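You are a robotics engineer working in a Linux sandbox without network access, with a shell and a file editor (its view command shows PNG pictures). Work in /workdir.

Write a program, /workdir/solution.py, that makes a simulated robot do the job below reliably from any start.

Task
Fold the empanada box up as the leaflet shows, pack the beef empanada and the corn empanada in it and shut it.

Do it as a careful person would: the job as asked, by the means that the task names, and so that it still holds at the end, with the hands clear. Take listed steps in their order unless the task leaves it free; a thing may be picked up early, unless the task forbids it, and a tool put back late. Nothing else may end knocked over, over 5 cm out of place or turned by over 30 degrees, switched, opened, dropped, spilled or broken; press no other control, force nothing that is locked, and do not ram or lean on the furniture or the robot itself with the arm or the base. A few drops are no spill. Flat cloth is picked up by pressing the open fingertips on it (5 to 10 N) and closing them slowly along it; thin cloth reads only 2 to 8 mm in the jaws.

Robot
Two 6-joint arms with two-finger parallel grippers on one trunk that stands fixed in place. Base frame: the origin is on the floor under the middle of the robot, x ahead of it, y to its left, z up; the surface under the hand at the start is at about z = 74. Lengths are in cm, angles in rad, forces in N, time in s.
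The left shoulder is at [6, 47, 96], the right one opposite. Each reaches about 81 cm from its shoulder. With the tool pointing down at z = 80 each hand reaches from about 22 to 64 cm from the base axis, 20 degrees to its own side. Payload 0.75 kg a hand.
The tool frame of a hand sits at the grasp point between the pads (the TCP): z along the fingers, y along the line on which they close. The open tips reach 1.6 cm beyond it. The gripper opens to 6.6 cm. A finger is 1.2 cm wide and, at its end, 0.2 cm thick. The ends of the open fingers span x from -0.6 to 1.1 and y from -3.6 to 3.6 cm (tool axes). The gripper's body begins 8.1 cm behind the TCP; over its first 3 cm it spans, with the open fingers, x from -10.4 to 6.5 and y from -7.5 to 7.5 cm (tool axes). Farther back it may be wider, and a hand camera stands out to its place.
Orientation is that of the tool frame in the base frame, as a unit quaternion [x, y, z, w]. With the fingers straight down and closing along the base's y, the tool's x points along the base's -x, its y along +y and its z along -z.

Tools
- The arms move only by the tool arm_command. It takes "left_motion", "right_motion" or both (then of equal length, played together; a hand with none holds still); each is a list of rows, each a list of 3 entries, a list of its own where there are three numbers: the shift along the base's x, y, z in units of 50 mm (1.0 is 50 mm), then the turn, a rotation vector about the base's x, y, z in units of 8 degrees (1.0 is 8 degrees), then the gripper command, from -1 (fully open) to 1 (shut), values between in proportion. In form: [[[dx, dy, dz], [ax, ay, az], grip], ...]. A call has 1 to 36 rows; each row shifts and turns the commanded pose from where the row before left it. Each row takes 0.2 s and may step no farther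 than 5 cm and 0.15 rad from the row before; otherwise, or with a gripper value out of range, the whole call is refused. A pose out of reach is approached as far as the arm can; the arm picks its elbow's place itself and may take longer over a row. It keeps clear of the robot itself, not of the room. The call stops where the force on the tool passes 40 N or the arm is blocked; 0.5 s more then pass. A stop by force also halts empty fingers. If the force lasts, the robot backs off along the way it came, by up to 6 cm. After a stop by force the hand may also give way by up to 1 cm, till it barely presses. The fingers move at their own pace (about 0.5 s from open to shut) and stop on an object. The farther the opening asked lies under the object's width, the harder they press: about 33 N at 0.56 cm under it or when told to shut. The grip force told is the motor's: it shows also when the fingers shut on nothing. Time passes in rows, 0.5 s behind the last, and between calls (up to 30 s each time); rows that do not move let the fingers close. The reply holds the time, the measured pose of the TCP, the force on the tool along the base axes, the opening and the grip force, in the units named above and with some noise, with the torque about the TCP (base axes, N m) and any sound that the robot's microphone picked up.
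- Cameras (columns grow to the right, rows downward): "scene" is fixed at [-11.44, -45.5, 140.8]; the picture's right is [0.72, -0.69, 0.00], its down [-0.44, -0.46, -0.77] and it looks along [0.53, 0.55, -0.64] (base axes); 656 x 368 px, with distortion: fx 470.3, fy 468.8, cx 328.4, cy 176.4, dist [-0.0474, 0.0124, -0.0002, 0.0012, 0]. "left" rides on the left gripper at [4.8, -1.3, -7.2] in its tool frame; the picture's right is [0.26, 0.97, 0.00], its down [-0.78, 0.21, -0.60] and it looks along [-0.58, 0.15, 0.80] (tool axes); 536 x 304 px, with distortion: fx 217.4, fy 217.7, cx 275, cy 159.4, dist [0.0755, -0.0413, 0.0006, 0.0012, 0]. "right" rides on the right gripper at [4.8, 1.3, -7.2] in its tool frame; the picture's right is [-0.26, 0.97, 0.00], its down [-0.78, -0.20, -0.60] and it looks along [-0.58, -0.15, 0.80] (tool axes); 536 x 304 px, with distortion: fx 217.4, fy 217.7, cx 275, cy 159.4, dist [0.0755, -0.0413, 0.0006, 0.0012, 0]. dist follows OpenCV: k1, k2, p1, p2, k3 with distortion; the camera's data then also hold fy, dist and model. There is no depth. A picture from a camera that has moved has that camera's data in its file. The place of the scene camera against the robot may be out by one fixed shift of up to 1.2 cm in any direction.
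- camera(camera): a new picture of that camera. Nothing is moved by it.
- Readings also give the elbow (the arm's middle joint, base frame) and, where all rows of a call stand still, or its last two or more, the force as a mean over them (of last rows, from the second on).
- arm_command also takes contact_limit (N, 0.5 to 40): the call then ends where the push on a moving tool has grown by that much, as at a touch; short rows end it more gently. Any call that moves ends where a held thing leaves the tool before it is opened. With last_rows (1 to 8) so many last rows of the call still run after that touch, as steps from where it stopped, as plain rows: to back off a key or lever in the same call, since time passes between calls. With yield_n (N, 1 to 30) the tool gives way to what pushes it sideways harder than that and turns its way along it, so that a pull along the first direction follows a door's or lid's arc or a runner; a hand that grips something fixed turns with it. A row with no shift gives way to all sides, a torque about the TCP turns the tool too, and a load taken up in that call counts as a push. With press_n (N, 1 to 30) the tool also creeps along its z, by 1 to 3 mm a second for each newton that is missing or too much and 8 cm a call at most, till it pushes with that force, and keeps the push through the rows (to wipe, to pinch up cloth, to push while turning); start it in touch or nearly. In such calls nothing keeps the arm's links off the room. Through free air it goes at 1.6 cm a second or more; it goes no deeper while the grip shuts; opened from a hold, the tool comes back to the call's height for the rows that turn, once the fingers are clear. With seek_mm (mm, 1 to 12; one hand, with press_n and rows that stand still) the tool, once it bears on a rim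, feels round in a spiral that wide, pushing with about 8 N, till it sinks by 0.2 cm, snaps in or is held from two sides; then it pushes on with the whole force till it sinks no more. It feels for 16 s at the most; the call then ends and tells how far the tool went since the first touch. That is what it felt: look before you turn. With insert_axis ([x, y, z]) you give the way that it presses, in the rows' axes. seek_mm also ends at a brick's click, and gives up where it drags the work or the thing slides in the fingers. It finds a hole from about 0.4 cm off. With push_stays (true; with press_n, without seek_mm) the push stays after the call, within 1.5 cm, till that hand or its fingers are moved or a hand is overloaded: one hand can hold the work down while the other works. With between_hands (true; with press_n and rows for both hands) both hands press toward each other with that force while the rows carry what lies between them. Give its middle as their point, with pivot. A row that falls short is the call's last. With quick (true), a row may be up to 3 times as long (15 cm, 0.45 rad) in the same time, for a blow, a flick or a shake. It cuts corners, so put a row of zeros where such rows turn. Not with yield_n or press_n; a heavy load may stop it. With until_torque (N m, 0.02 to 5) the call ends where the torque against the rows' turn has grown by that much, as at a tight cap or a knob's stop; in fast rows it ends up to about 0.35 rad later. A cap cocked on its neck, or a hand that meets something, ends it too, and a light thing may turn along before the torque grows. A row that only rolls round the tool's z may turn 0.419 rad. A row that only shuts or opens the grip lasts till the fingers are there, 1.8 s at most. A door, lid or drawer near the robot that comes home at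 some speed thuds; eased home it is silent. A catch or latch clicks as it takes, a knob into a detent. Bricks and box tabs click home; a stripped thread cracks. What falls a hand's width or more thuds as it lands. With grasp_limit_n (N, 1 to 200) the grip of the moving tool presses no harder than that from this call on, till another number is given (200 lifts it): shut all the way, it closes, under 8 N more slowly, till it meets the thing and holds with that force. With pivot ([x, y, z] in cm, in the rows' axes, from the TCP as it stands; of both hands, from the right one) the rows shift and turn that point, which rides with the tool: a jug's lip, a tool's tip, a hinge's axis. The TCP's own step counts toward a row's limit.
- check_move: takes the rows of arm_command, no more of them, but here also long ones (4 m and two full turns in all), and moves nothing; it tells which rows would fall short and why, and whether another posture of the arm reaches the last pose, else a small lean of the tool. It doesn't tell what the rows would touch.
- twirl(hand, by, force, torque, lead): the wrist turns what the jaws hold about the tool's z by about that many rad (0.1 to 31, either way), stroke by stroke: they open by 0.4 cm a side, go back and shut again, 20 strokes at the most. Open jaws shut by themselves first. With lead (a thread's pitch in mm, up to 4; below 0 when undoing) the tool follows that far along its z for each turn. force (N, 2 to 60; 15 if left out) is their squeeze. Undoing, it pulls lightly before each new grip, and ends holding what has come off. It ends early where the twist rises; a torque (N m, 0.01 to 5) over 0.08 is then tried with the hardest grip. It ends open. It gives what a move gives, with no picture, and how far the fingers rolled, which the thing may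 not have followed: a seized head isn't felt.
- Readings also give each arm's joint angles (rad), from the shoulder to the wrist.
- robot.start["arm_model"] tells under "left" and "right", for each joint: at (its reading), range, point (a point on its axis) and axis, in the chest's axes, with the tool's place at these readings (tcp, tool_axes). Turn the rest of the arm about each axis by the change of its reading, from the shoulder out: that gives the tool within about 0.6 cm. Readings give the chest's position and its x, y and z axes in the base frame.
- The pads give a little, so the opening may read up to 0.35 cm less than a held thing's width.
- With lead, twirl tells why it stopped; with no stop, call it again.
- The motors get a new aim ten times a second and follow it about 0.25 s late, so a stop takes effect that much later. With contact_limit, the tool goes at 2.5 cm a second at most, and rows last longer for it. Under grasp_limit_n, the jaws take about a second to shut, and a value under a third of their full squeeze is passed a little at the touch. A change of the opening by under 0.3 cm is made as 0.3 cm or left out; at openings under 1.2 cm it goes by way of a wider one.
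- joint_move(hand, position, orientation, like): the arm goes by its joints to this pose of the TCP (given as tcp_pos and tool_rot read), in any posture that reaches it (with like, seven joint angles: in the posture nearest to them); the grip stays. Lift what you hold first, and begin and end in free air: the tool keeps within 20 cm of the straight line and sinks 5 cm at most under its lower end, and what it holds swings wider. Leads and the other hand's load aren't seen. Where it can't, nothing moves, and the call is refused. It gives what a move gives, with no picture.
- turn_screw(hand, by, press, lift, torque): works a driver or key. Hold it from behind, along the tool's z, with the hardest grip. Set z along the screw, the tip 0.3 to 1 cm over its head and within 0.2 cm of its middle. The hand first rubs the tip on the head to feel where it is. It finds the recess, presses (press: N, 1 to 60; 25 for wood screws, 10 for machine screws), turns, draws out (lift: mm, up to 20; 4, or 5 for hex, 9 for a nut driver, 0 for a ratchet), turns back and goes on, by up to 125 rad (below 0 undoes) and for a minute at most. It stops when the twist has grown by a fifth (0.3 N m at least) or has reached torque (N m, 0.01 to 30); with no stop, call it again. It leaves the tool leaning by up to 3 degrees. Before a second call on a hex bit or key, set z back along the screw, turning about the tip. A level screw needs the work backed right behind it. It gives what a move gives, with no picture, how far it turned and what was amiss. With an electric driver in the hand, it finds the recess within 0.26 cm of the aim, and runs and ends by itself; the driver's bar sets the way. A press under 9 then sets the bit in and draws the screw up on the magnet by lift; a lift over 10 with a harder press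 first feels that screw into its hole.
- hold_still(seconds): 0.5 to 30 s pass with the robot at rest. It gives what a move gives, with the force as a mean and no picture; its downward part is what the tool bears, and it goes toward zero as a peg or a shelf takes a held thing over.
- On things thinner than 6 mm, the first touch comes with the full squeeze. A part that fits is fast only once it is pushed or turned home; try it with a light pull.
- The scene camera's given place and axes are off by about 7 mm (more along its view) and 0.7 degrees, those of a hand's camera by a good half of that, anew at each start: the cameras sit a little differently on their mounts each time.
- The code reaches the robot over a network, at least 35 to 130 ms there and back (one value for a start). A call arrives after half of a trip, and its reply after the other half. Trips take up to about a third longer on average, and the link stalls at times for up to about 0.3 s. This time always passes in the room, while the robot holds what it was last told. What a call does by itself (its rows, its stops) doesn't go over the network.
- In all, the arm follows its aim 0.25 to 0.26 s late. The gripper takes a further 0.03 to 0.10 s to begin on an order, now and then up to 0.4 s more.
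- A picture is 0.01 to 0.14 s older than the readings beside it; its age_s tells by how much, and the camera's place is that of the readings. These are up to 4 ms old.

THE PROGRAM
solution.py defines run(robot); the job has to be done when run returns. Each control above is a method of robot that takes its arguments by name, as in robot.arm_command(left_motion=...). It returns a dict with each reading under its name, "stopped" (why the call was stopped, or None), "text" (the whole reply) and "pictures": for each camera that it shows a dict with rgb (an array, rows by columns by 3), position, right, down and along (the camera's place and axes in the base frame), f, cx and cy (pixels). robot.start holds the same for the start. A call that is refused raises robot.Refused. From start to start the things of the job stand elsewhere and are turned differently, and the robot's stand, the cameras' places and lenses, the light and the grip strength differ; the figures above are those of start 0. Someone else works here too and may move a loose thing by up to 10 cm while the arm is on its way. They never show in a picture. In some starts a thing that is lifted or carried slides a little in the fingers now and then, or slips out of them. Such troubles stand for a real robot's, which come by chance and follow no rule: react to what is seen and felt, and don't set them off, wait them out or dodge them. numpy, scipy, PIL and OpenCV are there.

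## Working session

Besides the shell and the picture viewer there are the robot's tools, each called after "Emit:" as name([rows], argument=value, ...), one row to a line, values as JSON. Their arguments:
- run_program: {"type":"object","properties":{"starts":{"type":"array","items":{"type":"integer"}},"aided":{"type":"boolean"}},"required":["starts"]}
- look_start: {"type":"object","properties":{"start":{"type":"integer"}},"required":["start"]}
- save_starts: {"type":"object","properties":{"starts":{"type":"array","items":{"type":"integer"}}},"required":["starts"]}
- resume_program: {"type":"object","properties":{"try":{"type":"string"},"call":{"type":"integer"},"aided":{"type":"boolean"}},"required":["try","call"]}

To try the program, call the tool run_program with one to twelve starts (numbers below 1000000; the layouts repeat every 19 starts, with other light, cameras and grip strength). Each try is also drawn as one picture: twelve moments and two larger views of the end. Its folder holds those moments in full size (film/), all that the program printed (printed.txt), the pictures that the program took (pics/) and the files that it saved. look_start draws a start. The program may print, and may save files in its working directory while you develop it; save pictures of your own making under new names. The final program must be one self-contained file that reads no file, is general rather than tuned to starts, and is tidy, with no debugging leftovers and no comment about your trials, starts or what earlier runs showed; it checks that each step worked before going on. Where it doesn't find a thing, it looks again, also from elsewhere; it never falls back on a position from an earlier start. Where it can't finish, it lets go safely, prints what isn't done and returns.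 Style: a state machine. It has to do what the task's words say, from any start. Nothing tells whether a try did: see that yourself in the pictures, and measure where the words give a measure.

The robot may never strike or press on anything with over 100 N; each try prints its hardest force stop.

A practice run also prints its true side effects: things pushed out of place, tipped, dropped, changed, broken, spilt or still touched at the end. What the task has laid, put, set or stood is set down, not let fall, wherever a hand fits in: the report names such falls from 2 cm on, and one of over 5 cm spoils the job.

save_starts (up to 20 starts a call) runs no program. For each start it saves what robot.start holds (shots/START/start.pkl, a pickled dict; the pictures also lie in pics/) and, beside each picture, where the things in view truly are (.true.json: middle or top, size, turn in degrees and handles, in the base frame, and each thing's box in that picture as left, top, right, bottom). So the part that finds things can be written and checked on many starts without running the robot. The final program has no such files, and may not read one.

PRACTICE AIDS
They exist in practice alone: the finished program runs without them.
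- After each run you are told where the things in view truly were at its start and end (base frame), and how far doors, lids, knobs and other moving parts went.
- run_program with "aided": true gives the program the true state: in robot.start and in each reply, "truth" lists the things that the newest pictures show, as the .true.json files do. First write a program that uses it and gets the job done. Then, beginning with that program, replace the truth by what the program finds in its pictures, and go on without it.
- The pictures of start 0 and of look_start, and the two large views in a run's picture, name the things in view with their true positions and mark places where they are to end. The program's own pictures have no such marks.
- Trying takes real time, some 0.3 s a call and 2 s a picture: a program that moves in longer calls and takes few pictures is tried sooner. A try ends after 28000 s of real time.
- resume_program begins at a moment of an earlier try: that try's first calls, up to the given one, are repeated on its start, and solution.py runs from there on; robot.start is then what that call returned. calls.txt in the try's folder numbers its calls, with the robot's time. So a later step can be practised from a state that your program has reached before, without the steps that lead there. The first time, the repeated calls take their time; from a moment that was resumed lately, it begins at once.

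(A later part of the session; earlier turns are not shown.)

Emit:
resume_program(try="058_start7", call=395, aided=true)

```text
start 7: the program ran to its end; ended at 1603 s after 110 calls; force stops 0; side effects: none; picture: runs/060_start7/film.png
truly, at the start (base frame, cm): empanada box middle [35.9, 8.4, 74.1], turned 9.0 degrees; beef empanada middle [34.5, -17.4, 76.1], turned -12.0 degrees; empanada box inside top [35.9, 8.6, 74.3], turned 9.0 degrees; corn empanada middle [31.2, -26.9, 76.1], turned -27.0 degrees; serving board middle [32.8, -22.1, 74.4], turned -19.0 degrees; empanada box back wall middle [34.3, 18.2, 74.1], turned to -0.0 degrees (shut 90.0, open 0.0); empanada box left side middle [25.6, 6.7, 74.1], turned to 0.0 degrees (shut 90.0, open 0.0); empanada box left back ear middle [24.0, 16.5, 74.1], turned to 0.0 degrees (shut 90.0, open 0.0); empanada box right side middle [46.2, 10.1, 74.1], turned to 0.0 degrees (shut 90.0, open 0.0); empanada box right back ear middle [44.6, 19.9, 74.1], turned to 0.0 degrees (shut 90.0, open 0.0); empanada box front wall middle [37.5, -1.4, 74.1], turned to -0.0 degrees (shut 90.0, open 0.0); empanada box lid middle [32.8, 27.5, 74.1], turned to 0.0 degrees (shut 90.0, open 0.0); empanada box left front ear middle [27.3, -3.3, 74.1], turned to -0.0 degrees (shut 90.0, open 0.0); empanada box wall top middle [38.0, -3.9, 74.1], turned to -0.0 degrees (shut 90.0, open 0.0); empanada box left lid wing middle [23.4, 26.2, 74.1], turned to 0.0 degrees (shut 90.0, open 0.0); empanada box inner wall middle [38.4, -6.4, 74.1], turned to 0.0 degrees (shut 90.0, open 0.0)
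truly, at the end (base frame, cm): empanada box middle [29.8, 31.1, 74.1], turned 11.0 degrees; beef empanada middle [25.6, 26.5, 75.6], turned 147.0 degrees; empanada box inside top [29.7, 31.3, 74.3], turned 11.0 degrees; corn empanada middle [35.2, 28.3, 75.6], turned -126.0 degrees; empanada box lid flap middle [28.0, 40.6, 93.4], turned to 34.3 degrees (shut 90.0, open 0.0); empanada box lid middle [27.8, 41.6, 84.7], turned to 40.4 degrees (shut 90.0, open 0.0); empanada box left lid wing middle [20.9, 38.5, 85.0], turned to 99.5 degrees (shut 90.0, open 0.0); empanada box right lid wing middle [35.4, 41.3, 85.0], turned to 99.6 degrees (shut 90.0, open 0.0); empanada box back wall middle [28.1, 40.1, 75.9], turned to 49.4 degrees (shut 90.0, open 0.0); empanada box left back ear middle [22.9, 37.3, 76.4], turned to 89.7 degrees (shut 90.0, open 0.0); empanada box right back ear middle [34.0, 39.3, 76.4], turned to 90.5 degrees (shut 90.0, open 0.0); empanada box left side middle [21.7, 29.6, 76.4], turned to 89.0 degrees (shut 90.0, open 0.0); empanada box right side middle [37.8, 32.6, 76.4], turned to 88.9 degrees (shut 90.0, open 0.0); empanada box wall top middle [31.1, 23.9, 78.7], turned to 85.3 degrees (shut 90.0, open 0.0); serving board middle [32.8, -22.1, 74.4], turned -19.0 degrees; empanada box front wall middle [31.2, 23.6, 76.4], turned to 89.4 degrees (shut 90.0, open 0.0)
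truly, parts that move: empanada box back wall turns from 90 (shut) to 0 (open) degrees: -0 at the start, -0.2 to 91.7 on the way, 49.4 at the end; empanada box left side turns from 90 (shut) to 0 (open) degrees: 0 at the start, 0 to 89.1 on the way, 89 at the end; empanada box left back ear turns from 90 (shut) to 0 (open) degrees: 0 at the start, 0 to 121.4 on the way, 89.7 at the end; empanada box right side turns from 90 (shut) to 0 (open) degrees: 0 at the start, 0 to 89.5 on the way, 88.9 at the end; empanada box right back ear turns from 90 (shut) to 0 (open) degrees: 0 at the start, 0 to 121.9 on the way, 90.5 at the end; empanada box front wall turns from 90 (shut) to 0 (open) degrees: -0 at the start, -0 to 90.6 on the way, 89.4 at the end; empanada box lid turns from 90 (shut) to 0 (open) degrees: 0 at the start, 0 to 101.8 on the way, 40.4 at the end; empanada box left front ear turns from 90 (shut) to 0 (open) degrees: -0 at the start, -0 to 89.6 on the way, 89.6 at the end
back: the box is not where it was
shut: the box was not found
```

```bash
cd /workdir && grep -v ' fit . ok' runs/060_start7/log.txt | cut -c1-200; cat runs/060_start7/printed.txt
```

```text
395 JUMP left [-0.007, -0.001, -0.0, 0.001, 0.004, -0.006]
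396 JUMP right [-0.002, 0.007, 0.004, 0.001, -0.009, 0.0]
== 397 back t=1287 wall=713 cpu=1
MOVE left grip [8.2, 3.5, 1.8] to [34.5, 9.8],361 in 17
399 CHECK_BOX err[0.1, -0.7],-0.2 T~80(84) Ef+~83(90) | 34.2,14.2,-159 F=89 T=84 I=95 B=18 L=36 Fl=34 S+=90 S-=89 Eb+=91 Eb-=90 W+=100 W-=100 cpu0
400 move_box |l e[0.01,-0.06,0.05] 0.2 F[-1,0,5] o0.18/33 | 34.3,14.2,-159 
401 move_box |l e[0.05,0.11,0.15] 0.3 F[3,-2,-2] o0.18/33 | 34.5,10.6,2 
402 move_box |l e[-0.02,0.09,0.19] 0.2 F[-2,0,-3] | 34.5,10.7,2 L=35
406 INSPECT err[0.1, -0.5],-0.6 T~78(84) Ef+~83(90) | 34.5,10.7,2  cpu1
JOB BackWall back 1.00 left 1 hold ([0.0, -8.0], 0) at [34.6, 10.2],361 cpu3
  409 fit r BAD 22/40 d[0.0, 0.0],0.0
409 CHECK_BOX err[0.1, -0.5],-0.6 T~78(84) Ef+~83(90) | 34.5,10.7,2  cpu0
!! back: Moved the box is not where it was @ back do run call check_box
410 let_go |r e[0.08,-0,0.07] 0.2 F[4,4,-3] | 34.5,10.7,2 
== 411 back t=1330 wall=763 cpu=4
414 INSPECT err[0.3, -1.1],-1.1 T~77(84) I~99(95) Ef+~83(90) | 34.5,10.7,2  cpu4
JOB BackWall back 1.00 left 1 hold ([0.0, -8.0], 0) at [34.8, 9.6],361 cpu0
  417 fit r BAD 17/33 d[0.0, 0.0],0.0
418 CHECK_BOX err[0.2, -1.2],-1.2 T~77(84) I~99(95) Ef+~82(90) | 34.5,10.7,2  cpu0
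419 run |r e[0.02,-0.13,0.1] 0.3 F[-3,-3,2] | 34.5,10.7,2 
422 CHECK_BOX err[0.2, -1.9],-0.6 T~76(84) I~99(95) Ef+~82(90) | 34.5,10.7,2  cpu0
423 push_up |l e[-0.13,-0.03,0.13] 0.4 F[-4,1,3] | 34.5,10.7,2 
424 push_up |l e[-0.13,-0.1,0.23] 0.5 F[-3,3,2] |r e[0.15,0.09,0.19] 0.1 F[-1,-1,3] | 34.9,9.5,3 z1.3 t11 B=27 L=70
425 push_up |l e[0.04,0.52,0.48] 1.1 F[-5,20,5] |r e[0.29,-0.06,0.13] 0.6 F[-0,-15,3] | 35.0,9.3,2 z1.3 t10 B=42 L=58
426 push_up |l e[-0.77,-0.69,0.33] 1.8 F[-1,7,0] |r e[-0.95,0.7,0.14] 1.7 F[-1,-7,0] | 34.0,10.1,0 z1.3 t10 B=91 L=40
427 push_up |l e[-0.3,0.08,0.03] 0.7 F[-1,8,-4] |r e[-0.3,0.34,0.14] 0.9 F[-1,-7,2] | 34.6,9.7,1 z1.6 t8 
428 perform |l e[-0.05,-0.07,0.15] 0.3 F[-2,-0,-3] |r e[-0.11,0.3,0.1] 0.4 F[-0,0,1] | 34.7,9.7,2 z1.3 t10 B=42 L=38
431 run |r e[-0.21,0.16,0.09] 0.3 F[3,3,-4] | 34.7,9.6,2 B=40 L=36
435 INSPECT err[0.2, -0.7],-0.7 T~75(84) I~100(95) Ef+~82(90) | 34.7,9.6,2  cpu4
== 435 pack t=1395 wall=845 cpu=14
  438 pastries [([34.5, -17.9], -13), ([31.0, -27.3], -19)] true [([34.5, -17.4, 76.1], -12.0), ([31.2, -26.9, 76.1], -27.0)]
JOB Pack empanada 1.00 right (22, 0, 1, -1, 1) hold None at [34.9, 8.9],361 cpu0
  440 pastries [([34.5, -18.0], -13), ([30.7, -27.6], -24)] true [([34.5, -17.4, 76.1], -12.0), ([31.2, -26.9, 76.1], -27.0)]
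441 take |r e[0.02,-0.11,0.13] 0.4 F[-0,1,2] | 34.7,9.6,2 
442 take |r e[0.15,-0.28,0.03] 0.3 F[-1,0,4] o4.22/3 | 34.7,9.6,2 
443 take |r e[0.24,-0.07,0.13] 0.4 F[1,2,-4] o4.22/4 | 34.7,9.6,2 
444 swing |r e[-0.02,-0.12,0.07] 0.4 F[-4,-8,0] o4.22/3 | 34.7,9.6,2 
  445 fit r BAD 17/17 d[0.0, 0.0],0.0
446 CHECK_BOX err[0.1, -0.9],-0.4 T~75(84) I~100(95) Ef+~82(90) | 34.7,9.6,2 Eb+=90 cpu0
447 set_down |r e[-0.04,0.15,0.19] 0.4 F[0,-0,2] o4.22/4 | 34.7,9.6,2 
448 set_down |r e[0.03,0.19,0.14] 0.5 F[2,2,2] o5.42/0 | 34.7,9.6,2 
449 set_down |r e[0.12,0.01,0.23] 0.4 F[-0,0,-3] | 34.6,9.6,2 
== 449 pack t=1434 wall=888 cpu=14
  451 pastries [([31.8, 9.0], -86)] true [([31.4, 9.5, 75.6], 93.0), ([31.2, -26.9, 76.1], -27.0)]
  453 pastries [([31.3, -27.8], -32)] true [([31.4, 9.5, 75.6], 93.0), ([31.2, -26.9, 76.1], -27.0)]
JOB Pack empanada 1.00 right (-32, 0, 1, 1, -1) hold None at [34.8, 8.7],362 cpu0
  455 pastries [([30.9, -27.4], -25)] true [([31.4, 9.5, 75.6], 93.0), ([31.2, -26.9, 76.1], -27.0)]
456 take |r e[-0.16,-0.13,0.16] 0.6 F[-2,-3,2] | 34.6,9.6,2 
457 take |r e[-0.11,0.06,0.13] 0.4 F[-1,-2,2] o4.29/3 | 34.6,9.6,2 
458 take |r e[-0.13,-0.12,0.08] 0.5 F[-1,-1,-4] o4.28/2 | 34.6,9.6,2 
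459 swing |r e[-0.24,0.13,0.09] 0.2 F[-6,-8,1] o4.28/3 | 34.6,9.6,2 
460 CHECK_BOX err[0.0, -0.6],-0.9 T~75(84) I~100(95) Ef+~83(90) | 34.6,9.6,2  cpu0
461 set_down |r e[-0.02,-0,0.22] 0.1 F[-5,-6,3] o4.28/3 | 34.6,9.6,2 
462 set_down |r e[0.04,0.2,0.3] 0.7 F[0,-0,3] o5.48/0 | 34.9,9.5,2 S+=89
463 set_down |r e[0,-0.03,0.09] 0.3 F[-0,1,-3] | 34.9,9.5,2 
== 463 pack t=1466 wall=922 cpu=15
  465 pastries [([31.9, 8.9], -85), ([37.8, 9.4], 90)] true [([31.6, 9.5, 75.6], 93.0), ([38.0, 10.0, 75.6], -90.0)]
== 465 shut t=1468 wall=924 cpu=15
JOB Shut shutting 0.66 left -1 hold ([0.0, -8.0], 20) at [34.6, 9.0],361 cpu0
  467 fit r BAD 19/28 d[0.0, 0.0],0.0
468 CHECK_BOX err[-0.3, -0.7],-0.6 T~75(84) I~100(95) Ef+~83(90) | 34.9,9.5,2  cpu0
469 run |r e[-0.01,-0.16,0.02] 0.4 F[-3,-4,3] | 34.9,9.5,2 
  471 fit l BAD 19/20 d[0.0, 0.0],0.0
472 CHECK_BOX err[-0.2, -0.7],-0.0 T~75(84) I~100(95) Ef+~83(90) | 34.9,9.5,2  cpu0
473 push_up |l e[-0.09,0.1,0.14] 0.4 F[-2,1,2] | 34.9,9.5,2 
474 push_up |l e[-0.2,-0.14,0.19] 0.7 F[-3,1,3] |r e[0.04,-0.04,0.03] 0.3 F[-2,-3,2] | 34.9,9.5,2 B=43 L=38
475 push_up |l e[-1.02,-1.33,0.66] 2.9 F[-1,3,-3] |r e[-1.76,1.06,0.09] 2.4 F[-1,-5,2] | 34.5,10.1,1 B=71 L=40
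476 push_up |l e[-0.94,-0.81,0.33] 2.0 F[-1,4,-4] |r e[-1.73,1.13,0.11] 2.5 F[-2,-4,2] | 34.6,10.2,1 z0.3 t2 B=86
477 push_up |l e[-0.59,-0.27,0.15] 1.1 F[-1,5,-5] |r e[-1.04,0.68,0.08] 1.9 F[-2,-6,1] | 35.1,9.9,2 z0.6 t5 F=90 B=90
478 perform |l e[-0.31,0.01,0.05] 0.5 F[-0,2,-4] |r e[-0.37,0.45,0.09] 0.9 F[-1,-1,1] | 35.6,9.9,3 z1.4 t11 F=89 B=72
479 perform |l e[-0.18,0,0.13] 0.2 F[1,2,2] o3.96/0 |r e[0.08,0.03,-0.01] 0.4 F[1,-4,2] | 35.9,9.5,4 z1.8 t14 I=94 B=90 L=41 Eb+=91
480 perform |l e[0.9,1.4,-0.16] 1.7 F[-3,16,6] o6.43/0 |r e[0.86,-0.7,-0.21] 0.8 F[1,-9,3] | 36.8,8.7,3 z1.8 t14 F=90 T=85 B=91
481 perform |l e[1.88,2.64,-0.45] 3.3 F[-4,24,6] o6.33/0 |r e[1.72,-1.61,-0.42] 1.8 F[1,-15,4] | 37.7,7.7,3 z1.5 t11 Eb+=94 Eb-=93
482 perform |r e[0.64,-1.38,-0.78] 1.4 F[-0,-5,-5] |l e[0.25,0.63,-0.21] 0.6 F[-2,8,2] o6.49/0 | 36.3,5.0,6 z2.9 t8 Eb+=92 Eb-=92
483 perform |r e[3.95,-4.31,-1.01] 4.4 F[-2,-31,4] |l e[0.71,2.35,-1.19] 2.5 F[-1,20,-4] o6.25/0 | 37.7,6.8,17 z2.5 t17 F=91 Eb+=100 Eb-=100
484 perform |l e[1.92,2.87,-0.74] 4.1 F[-5,25,7] o6.29/0 | 38.4,7.0,12 z2.0 t14 B=92 Eb+=122 Eb-=121
485 perform |r e[0.61,-1.39,-0.76] 1.2 F[5,-0,-6] |l e[0.09,1.16,-0.71] 1.3 F[-4,9,2] o6.49/0 | 35.9,4.9,6 z2.1 t14 F=90 B=91 Eb+=111 Eb-=111
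486 perform |l e[0.22,1.44,-0.82] 2.1 F[-4,11,1] o6.47/0 | 36.6,4.3,6 z1.5 t9 
487 wait 36.7,4.2,5 z1.6 t9 
488 perform |l e[0.05,0.29,-0.2] 0.7 F[4,-3,-3] | 35.4,6.0,7 z4.3 t23 B=82 Eb+=91 Eb-=90
490 run |r e[0.36,-0.5,0.02] 0.5 F[-0,-0,-3] | 27.5,38.8,-17 z6.9 t62 F=89 B=34 L=23
  493 fit l BAD 0/265 d[0.0, 0.0],0.0
  494 fit s BAD 0/289 d[0.0, 0.0],0.0
  493 fit l BAD 0/133 d[0.0, 0.0],0.0
  494 fit s BAD 0/171 d[0.0, 0.0],0.0
  493 fit l BAD 0/265 d[0.0, 0.0],0.0
  494 fit s BAD 0/289 d[0.0, 0.0],0.0
  496 fit l BAD 0/219 d[0.0, 0.0],0.0
  496 fit l BAD 75/159 d[0.0, 0.0],0.0
  494 fit s BAD 0/171 d[0.0, 0.0],0.0
  493 fit l BAD 0/267 d[0.0, 0.0],0.0
  494 fit s BAD 0/288 d[0.0, 0.0],0.0
  496 fit l BAD 0/218 d[0.0, 0.0],0.0
  498 fit l BAD 0/280 d[0.0, 0.0],0.0
  496 fit l BAD 75/159 d[0.0, 0.0],0.0
  498 fit l BAD 0/119 d[0.0, 0.0],0.0
500 JUMP right [-0.003, -0.01, 0.02, -0.0, -0.008, -0.009]
  493 fit l BAD 0/267 d[0.0, 0.0],0.0
  494 fit s BAD 0/287 d[0.0, 0.0],0.0
  496 fit l BAD 0/218 d[0.0, 0.0],0.0
  498 fit l BAD 0/279 d[0.0, 0.0],0.0
  503 fit r BAD 0/172 d[0.0, 0.0],0.0
  503 fit r BAD 0/154 d[0.0, 0.0],0.0
  498 fit l BAD 0/119 d[0.0, 0.0],0.0
503 INSPECT err[4.9, -22.3],-9.0 T~75(85) I~100(94) B~88(49) L~94(40) Fl~86(34) Ef+~83(90) | 29.8,31.1,11 B=49 L=40 Eb+=90 cpu31
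!! shut: Trouble the box was not found @ shut do look_again call inspect
504 let_go |r e[0,-0.06,0.08] 0.3 F[-0,-0,-2] | 29.8,31.1,11 
== 505 shut t=1603 wall=1112 cpu=47
END shut t=1603 wall=1112 cpu=47
back: the box is not where it was
shut: the box was not found
```

View /workdir/runs/060_start7/film.png

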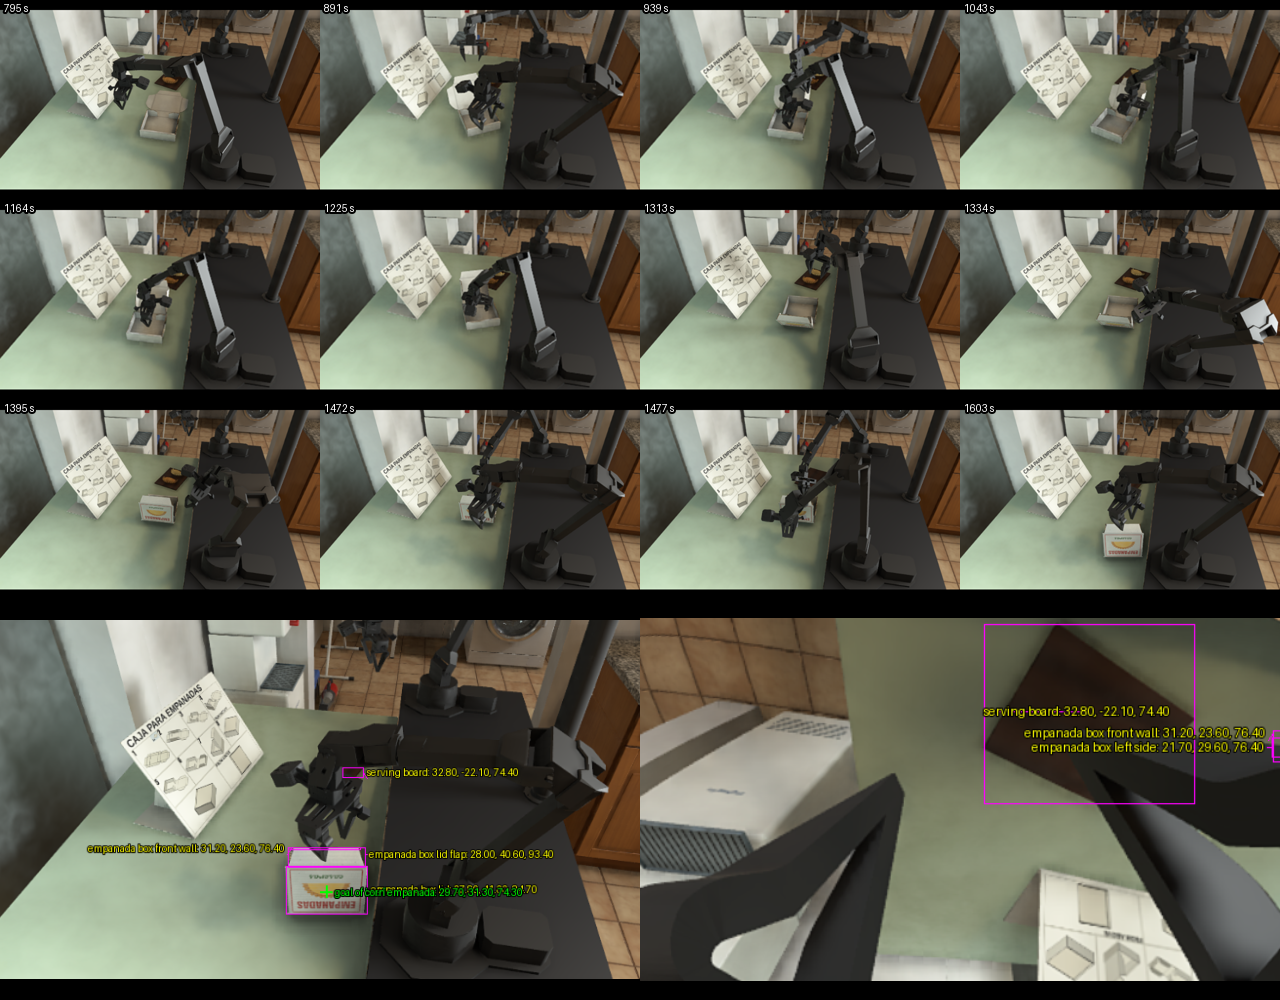

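```bash
cd /workdir && ls runs/060_start7/ | tr '\n' ' ' | cut -c1-900; echo; ls runs/060_start7/pics | grep png | tr '\n' ' ' | cut -c1-900; echo; ls runs/060_start7/film; sed -n '420,430p' runs/060_start7/calls.txt | cut -c1-200; cat mont.py
```

```text
calls.txt film film.png log.txt p399_left.png p405_left.png p406_scene.png p409_right.png p413_left.png p414_scene.png p417_right.png p418_scene.png p422_left.png p434_left.png p435_scene.png p438_right.png p440_right.png p445_right.png p446_scene.png p451_right.png p453_right.png p455_right.png p460_right.png p465_right.png p467_right.png p468_scene.png p471_left.png p472_scene.png p493_left.png p494_scene.png p496_left.png p498_left.png p503_right.png pics printed.txt snaps.pkl solution.py v399_left.pkl v405_left.pkl v406_scene.pkl v409_right.pkl v413_left.pkl v414_scene.pkl v417_right.pkl v418_scene.pkl v422_left.pkl v434_left.pkl v435_scene.pkl v438_right.pkl v440_right.pkl v445_right.pkl v446_scene.pkl v451_right.pkl v453_right.pkl v455_right.pkl v460_right.pkl v465_right.pkl v467_right.pkl v468_scene.pkl v471_left.pkl v472_scene.pkl v493_left.pkl v494_scene.pkl v496_left.pkl v498_l

449_scene.png 453_left.png 459_left.png 460_scene.png 463_right.png 467_left.png 468_scene.png 471_right.png 472_scene.png 476_left.png 488_left.png 489_scene.png 492_right.png 494_right.png 499_right.png 500_scene.png 505_right.png 507_right.png 509_right.png 514_right.png 519_right.png 521_right.png 522_scene.png 525_left.png 526_scene.png 547_left.png 548_scene.png 550_left.png 552_left.png 557_right.png 

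00_795s.png
01_891s.png
02_939s.png
03_1043s.png
04_1164s.png
05_1225s.png
06_1313s.png
07_1334s.png
08_1395s.png
09_1472s.png
10_1477s.png
11_1603s.png
420 1355.5 s arm_command
421 1357.5 s arm_command
422 1357.6 s camera
423 1359.9 s arm_command
424 1364.8 s arm_command
425 1366.2 s arm_command
426 1367.5 s arm_command
427 1368.8 s arm_command
428 1373.4 s arm_command
429 1381.2 s arm_command
430 1383.2 s arm_command
import sys,glob,cv2,numpy as np
d=sorted(glob.glob('/workdir/runs/*'))[-1] if sys.argv[1]=='last' else glob.glob(f'/workdir/runs/{sys.argv[1]}*')[0]
pat=sys.argv[2] if len(sys.argv)>2 else ''
cols=int(sys.argv[3]) if len(sys.argv)>3 else 3
sc=float(sys.argv[4]) if len(sys.argv)>4 else 1
fs=sorted(glob.glob(d+'/p[0-9]*.png'))
import re
fs=[f for f in fs if re.search(pat,f.split('/')[-1])]
ims=[]
for f in fs:
    m=cv2.resize(cv2.imread(f),(int(536*sc),int(304*sc)),interpolation=cv2.INTER_CUBIC if sc>1 else cv2.INTER_AREA); cv2.putText(m,f.split('/')[-1][1:-4],(3,15),0,0.55,(0,255,255),1); ims.append(m)
while len(ims)%cols: ims.append(np.zeros_like(ims[0]))
cv2.imwrite('/workdir/v/a.png',np.vstack([np.hstack(ims[i:i+cols]) for i in range(0,len(ims),cols)])); print(d,len(fs))
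```

```bash
cd /workdir && python3 mont.py 060 'p(409|413|417|418|422|434)' 2 1.15 && cat src/g_look.py | sed -n '/^def match_box/,/^def locate_board/p' | head -220
```

```text
/workdir/runs/060_start7 6
def match_box(belief, view, guess=None):
    """Fit the box model to a view, from the believed pose or from a guess; absorbs a good fit and tells so."""
    R, t, jacobian, before = belief.prediction(view)
    start = None
    if guess is not None:
        (axes, eye), (origin, turned) = belief.camera(view), on_table(guess)
        start = np.concatenate([(eye - origin) @ turned - t, rotvec(turned.T @ axes @ R.T), np.zeros(COUNT)])
    fit = fit_box(view, R, t, belief.angles, before, start)
    if fit is None:
        return False
    change, after, view.marks = fit
    matched, shown = view.marks.matched.sum(), (~view.marks.hidden).sum()
    good = matched >= max(20, 0.6 * shown) and change @ np.linalg.solve(before, change) < 60
    if good:
        belief.absorb(jacobian, before, change, after)
    return good


def find_box(belief, views, centre, spans):
    """Search the views for the box round a pose; the belief with the box there, or None if the model fits nowhere."""
    halves = [vec(0, 0, 0), vec(0, 0, np.pi)] if spans[2] > 1.5 else [ZERO]
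    guesses = [(*locate_box(belief, view, centre + half, spans), view) for view in views for half in halves]
    for pose, _, view in sorted(guesses, key=lambda guess: -guess[1]):
        trial = copy.deepcopy(belief)
        trial.expect_box(*pose, 3, 0.12)
        if match_box(trial, view) and view.marks.matched.sum() > 45:
            return trial
    return None


def resemblance(view, R, t, angles):
    """How well the box with these hinge angles explains a view from R, t (box frame), by its area and its edges."""
    covered = np.zeros(view.pale.shape, np.uint8)
    for outline, axes, shift in zip(OUTLINE, *panel_frames(angles)):
        pixels = view.project(np.insert(outline, 2, HALF, 1) @ axes.T + shift, R, t)[0]
        cv2.fillConvexPoly(covered, (8 * pixels).round().astype(np.int32), 1, shift=3)
    area = (view.pale * view.backdrop - view.table)[covered > 0].sum() * (norm(t) / view.focal[0])**2
    marks = Marks(view, R, t, angles)
    if len(marks.kind) == 0:
        return 0.6 * area
    marks.search(4)
    edges = marks.weight * np.exp(-(marks.offset / 3)**2) - 0.25 * ~marks.hidden
    return 0.6 * area + edges[marks.kind != CREASE].sum() * min(1, 40 / norm(t))


def scan_hinges(belief, views, names):
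    """Try these hinges at all angles; they stay as expected unless the views clearly speak for others."""
    cameras = []
    for view in views:
        R, t, _, covariance = belief.prediction(view)
        fit = fit_box(view, R, t, belief.angles, covariance)
        if fit is not None:
            cameras.append((view, turn(fit[0][3:6]) @ R, t + fit[0][:3]))
    expected = angles = belief.angles

    def score(option):
        return (sum(resemblance(*camera, option) for camera in cameras)
                - np.interp(deg(np.abs(option - expected)), (0, 8, 25, 125), (0, 0.6, 4, 6)).sum())

    for name in names * min(len(names), 2):
        options = [with_angle(angles, name, a) for a in range(0, 126, 3 if name in ('back', 'lid') else 6)]
        if name == 'back':
            slope = deg(angles[INDEX['back']] + angles[INDEX['lid']])
            options += [with_stand(angles, a, slope) for a in range(0, 93, 4)]
        angles = max([angles] + options, key=score)
    belief.expect_angles({name: deg(angles[INDEX[name]]) for name in names})


def explain(belief, views, names):
    """The belief after scanning these hinges and fitting the box to the views; None if it fits none."""
    trial = copy.deepcopy(belief)
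    scan_hinges(trial, views, names)
    fitted = [view for view in views if match_box(trial, view)]
    return trial if sum(view.marks.matched.sum() for view in fitted) > 40 else None


# ---------------------------------------------------------------- looking

CAMERA_PLACE = vec(4.8, 0, -7.2)
PARKED = {'left': vec(27, 42, 100), 'right': vec(27, -38, 100)}
LOOKOUTS = {'left': ((38, 22), (46, 36), (36, 6)), 'right': ((42, -20), (48, -8), (34, -30))}


class Moved(Trouble):
    """A thing is not where it was."""


def parked(hand):
    return PARKED[hand], tool_axes(-UP, turn_z(SIGN[hand] * 0.4) @ EY)


def park(rig, *arms):
    for arm in arms:
        if norm(arm.aim()[0] - PARKED[arm.hand]) > 3:
            rig.travel(arm, *parked(arm.hand))


def viewpoints(rig, arm, target, distances, aims=(43,)):
    """Reachable tool poses, with their joint angles, from which a hand's camera sees a point so far off the fingers."""
    eyes = vec([CAMERA_PLACE + distance * turn_y(-rad(aim)) @ UP for distance in distances for aim in aims])
    R = vec([tool_axes(leaning(toward, lean), np.cross(UP, toward))
             for toward in turn_z(rad(np.arange(0, 360, 20))) @ EX for lean in (-30, -15, 0, 15, 30)])
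    p, R = np.concatenate([target - R @ eye for eye in eyes]), np.concatenate([R] * len(eyes))
    q = rig.belief.joints(arm.hand, p, R, sag=False)
    clear = (rig.clearance(hand_balls(p, R, OPEN)) - RADII).min(1)
    good = (joint_margin(q) > 0.1) & (clear > 4) & (np.abs(q[:, 3]) < 1.3) & (q[:, 4] > 0.5) & (p[:, 2] > TABLE + 11)
    return p[good], R[good], q[good]


def look_with(rig, arm, picture=None):
    view = rig.view(arm.hand, picture)
    if arm.opening > OPEN - 0.1:
        arm.view, arm.mounted = view, arm.mounted or rig.belief.calibrate_mount(view)
    return view


def look_from_best(rig, arm, p, R, costs):
    """A view from the cheapest of these tool poses that the hand can get to."""
    park(rig, rig.arms[OTHER[arm.hand]])
    for k in np.argsort(costs)[:5]:
        try:
            rig.travel(arm, p[k], R[k])
            return look_with(rig, arm)
        except NoWay:
            continue
    raise NoWay(f'the {arm.hand} hand has no place to look from')


def look_down(rig, arm, spot):
    """A view of a spot of the table by a hand's camera, as steeply from above as the arm can."""
    p, R, q = viewpoints(rig, arm, vec(*spot[:2], TABLE + 2), (30,), (24,))
    return look_from_best(rig, arm, p, R, norm(q - arm.q, axis=1) / 8 + R[:, 2] @ turn_y(-rad(24)) @ UP)


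def doubt(rig, arm, p, R, names):
    """How uncertain the box's place and these hinges would be after a look from this tool pose."""
    view, (origin, axes) = arm.view, on_table(rig.belief.pose)
    eye, aim = p + R @ view.mount[1], R @ view.mount[0]
    marks = Marks(view, axes.T @ aim, (eye - origin) @ axes, rig.belief.angles)
    if len(marks.kind) == 0:
        return np.inf
    covered = view.sample(cv2.dilate(view.covered.astype(np.float32), np.ones((25, 25))), marks.pixels)
    backed = (marks.kind != OUTLINE_EDGE) | rig.room.bare_table(eye, view.rays(marks.pixels, aim))
    jacobian = marks.jacobian[backed & (covered == 0)] / 4
    watched = np.isin(NAMES, names)
    prior = np.concatenate([[0.8] * 3, [0.02] * 3, np.where(watched, 0.4, 0.04)])
    spread = np.sqrt(np.diag(np.linalg.inv(jacobian.T @ jacobian + np.diag(prior**-2))))
    return 3 * spread[:3].sum() + deg(spread[6:][watched]).sum() + 100 / (10 + len(jacobian))


def look_at_hinges(rig, names, earlier):
    """A view that shows the box and these hinges well, from another side than the earlier views."""
    origin, axes = on_table(rig.belief.pose)
    points, panels = card_points(rig.belief.angles)
    shown = np.isin(panels, [INDEX[name] for name in names or ['floor']])
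    target, choices = origin + axes @ (0.7 * points[shown].mean(0) + 0.3 * points.mean(0)), []
    for arm in rig.arms.values():
        p, R, q = viewpoints(rig, arm, target, (30,), (22, 43))
        costs = vec([doubt(rig, arm, *pose, names) for pose in zip(p, R)]) + norm(q - arm.q, axis=1) / 2
        for view in earlier:
            costs += np.maximum(20 - norm(p + R @ CAMERA_PLACE - view.t, axis=1), 0)
        choices.append((costs.min(initial=np.inf) + (arm is rig.right), arm, p, R, costs))
    return look_from_best(rig, *min(choices, key=lambda choice: choice[0])[1:])


def inspect(rig, names=()):
    """Bring the box's pose and these hinges up to date; what is not as expected is looked at again."""
    belief, names, views = rig.belief, list(names), []
    belief.loosen_box(0.8, 0.04)
    for look in range(4):
        views.append(look_at_hinges(rig, names, views))
        if look == 0:
            views.append(rig.view('scene'))
        found = explain(belief, views, names)
        if found is None:
            moved = find_box(belief, views[-2:], belief.pose, (14, 14, 0.7))
            if moved is not None:
                belief.expect_box(*moved.pose, 0.8, 0.04)
                found = explain(belief, views, names)
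        if found is not None and (look > 0 or np.abs(found.angles - belief.angles).max() < rad(9)):
            belief.take_over(found)
            return
    raise Trouble('the box was not found')


def check_box(rig, arm):
    """Refine the box's pose with a hand's camera just before that hand touches it."""
    before = rig.belief.pose
    rig.belief.loosen_box(0.4, 0.02)
    for camera in (arm.hand, 'scene'):
        view = rig.view(camera)
        if match_box(rig.belief, view):
            if norm((rig.belief.pose - before) * [1, 1, 15]) > 2.0:
                raise Moved('the box has shifted')
            if view.marks.matched.sum() > 35:
                return
        elif rig.wary and view.marks is not None and (~view.marks.hidden).sum() > 35:
            raise Moved('the box is not where it was')


def calibrate(rig, arm, count):
    """Look at the box in several different postures, which tells the arm's errors; returns the views."""
    origin, axes = on_table(rig.belief.pose)
    middle = origin + 6 * axes[:, 1]
    nearer = middle + 9 * axes[:, 1] * np.sign((shoulder(arm.hand) - middle) @ axes[:, 1])
    p, R, q = (np.concatenate(part) for part in zip(*(viewpoints(rig, arm, spot, (27, 34)) for spot in (middle, nearer))))
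    views, tried, weights = [], [arm.q], vec(1, 1, 1, 1.5, 1.5, 0.6)
    while len(views) < count and len(tried) <= count + 3 and len(q):
        view = look_from_best(rig, arm, p, R, -cdist(q * weights, vec(tried) * weights).min(1))
        tried.append(arm.q)
        if match_box(rig.belief, view) or match_box(
                rig.belief, view, locate_box(rig.belief, view, rig.belief.pose, (7, 7, 0.25))[0]):
            views.append(view)
    return views


def map_room(rig, views):
    board, board_score = locate_board(rig.belief, views)
    leaflet, leaflet_score = locate_leaflet(rig.belief, views)
    rig.room.board = board if board_score > 0.5 else None
```

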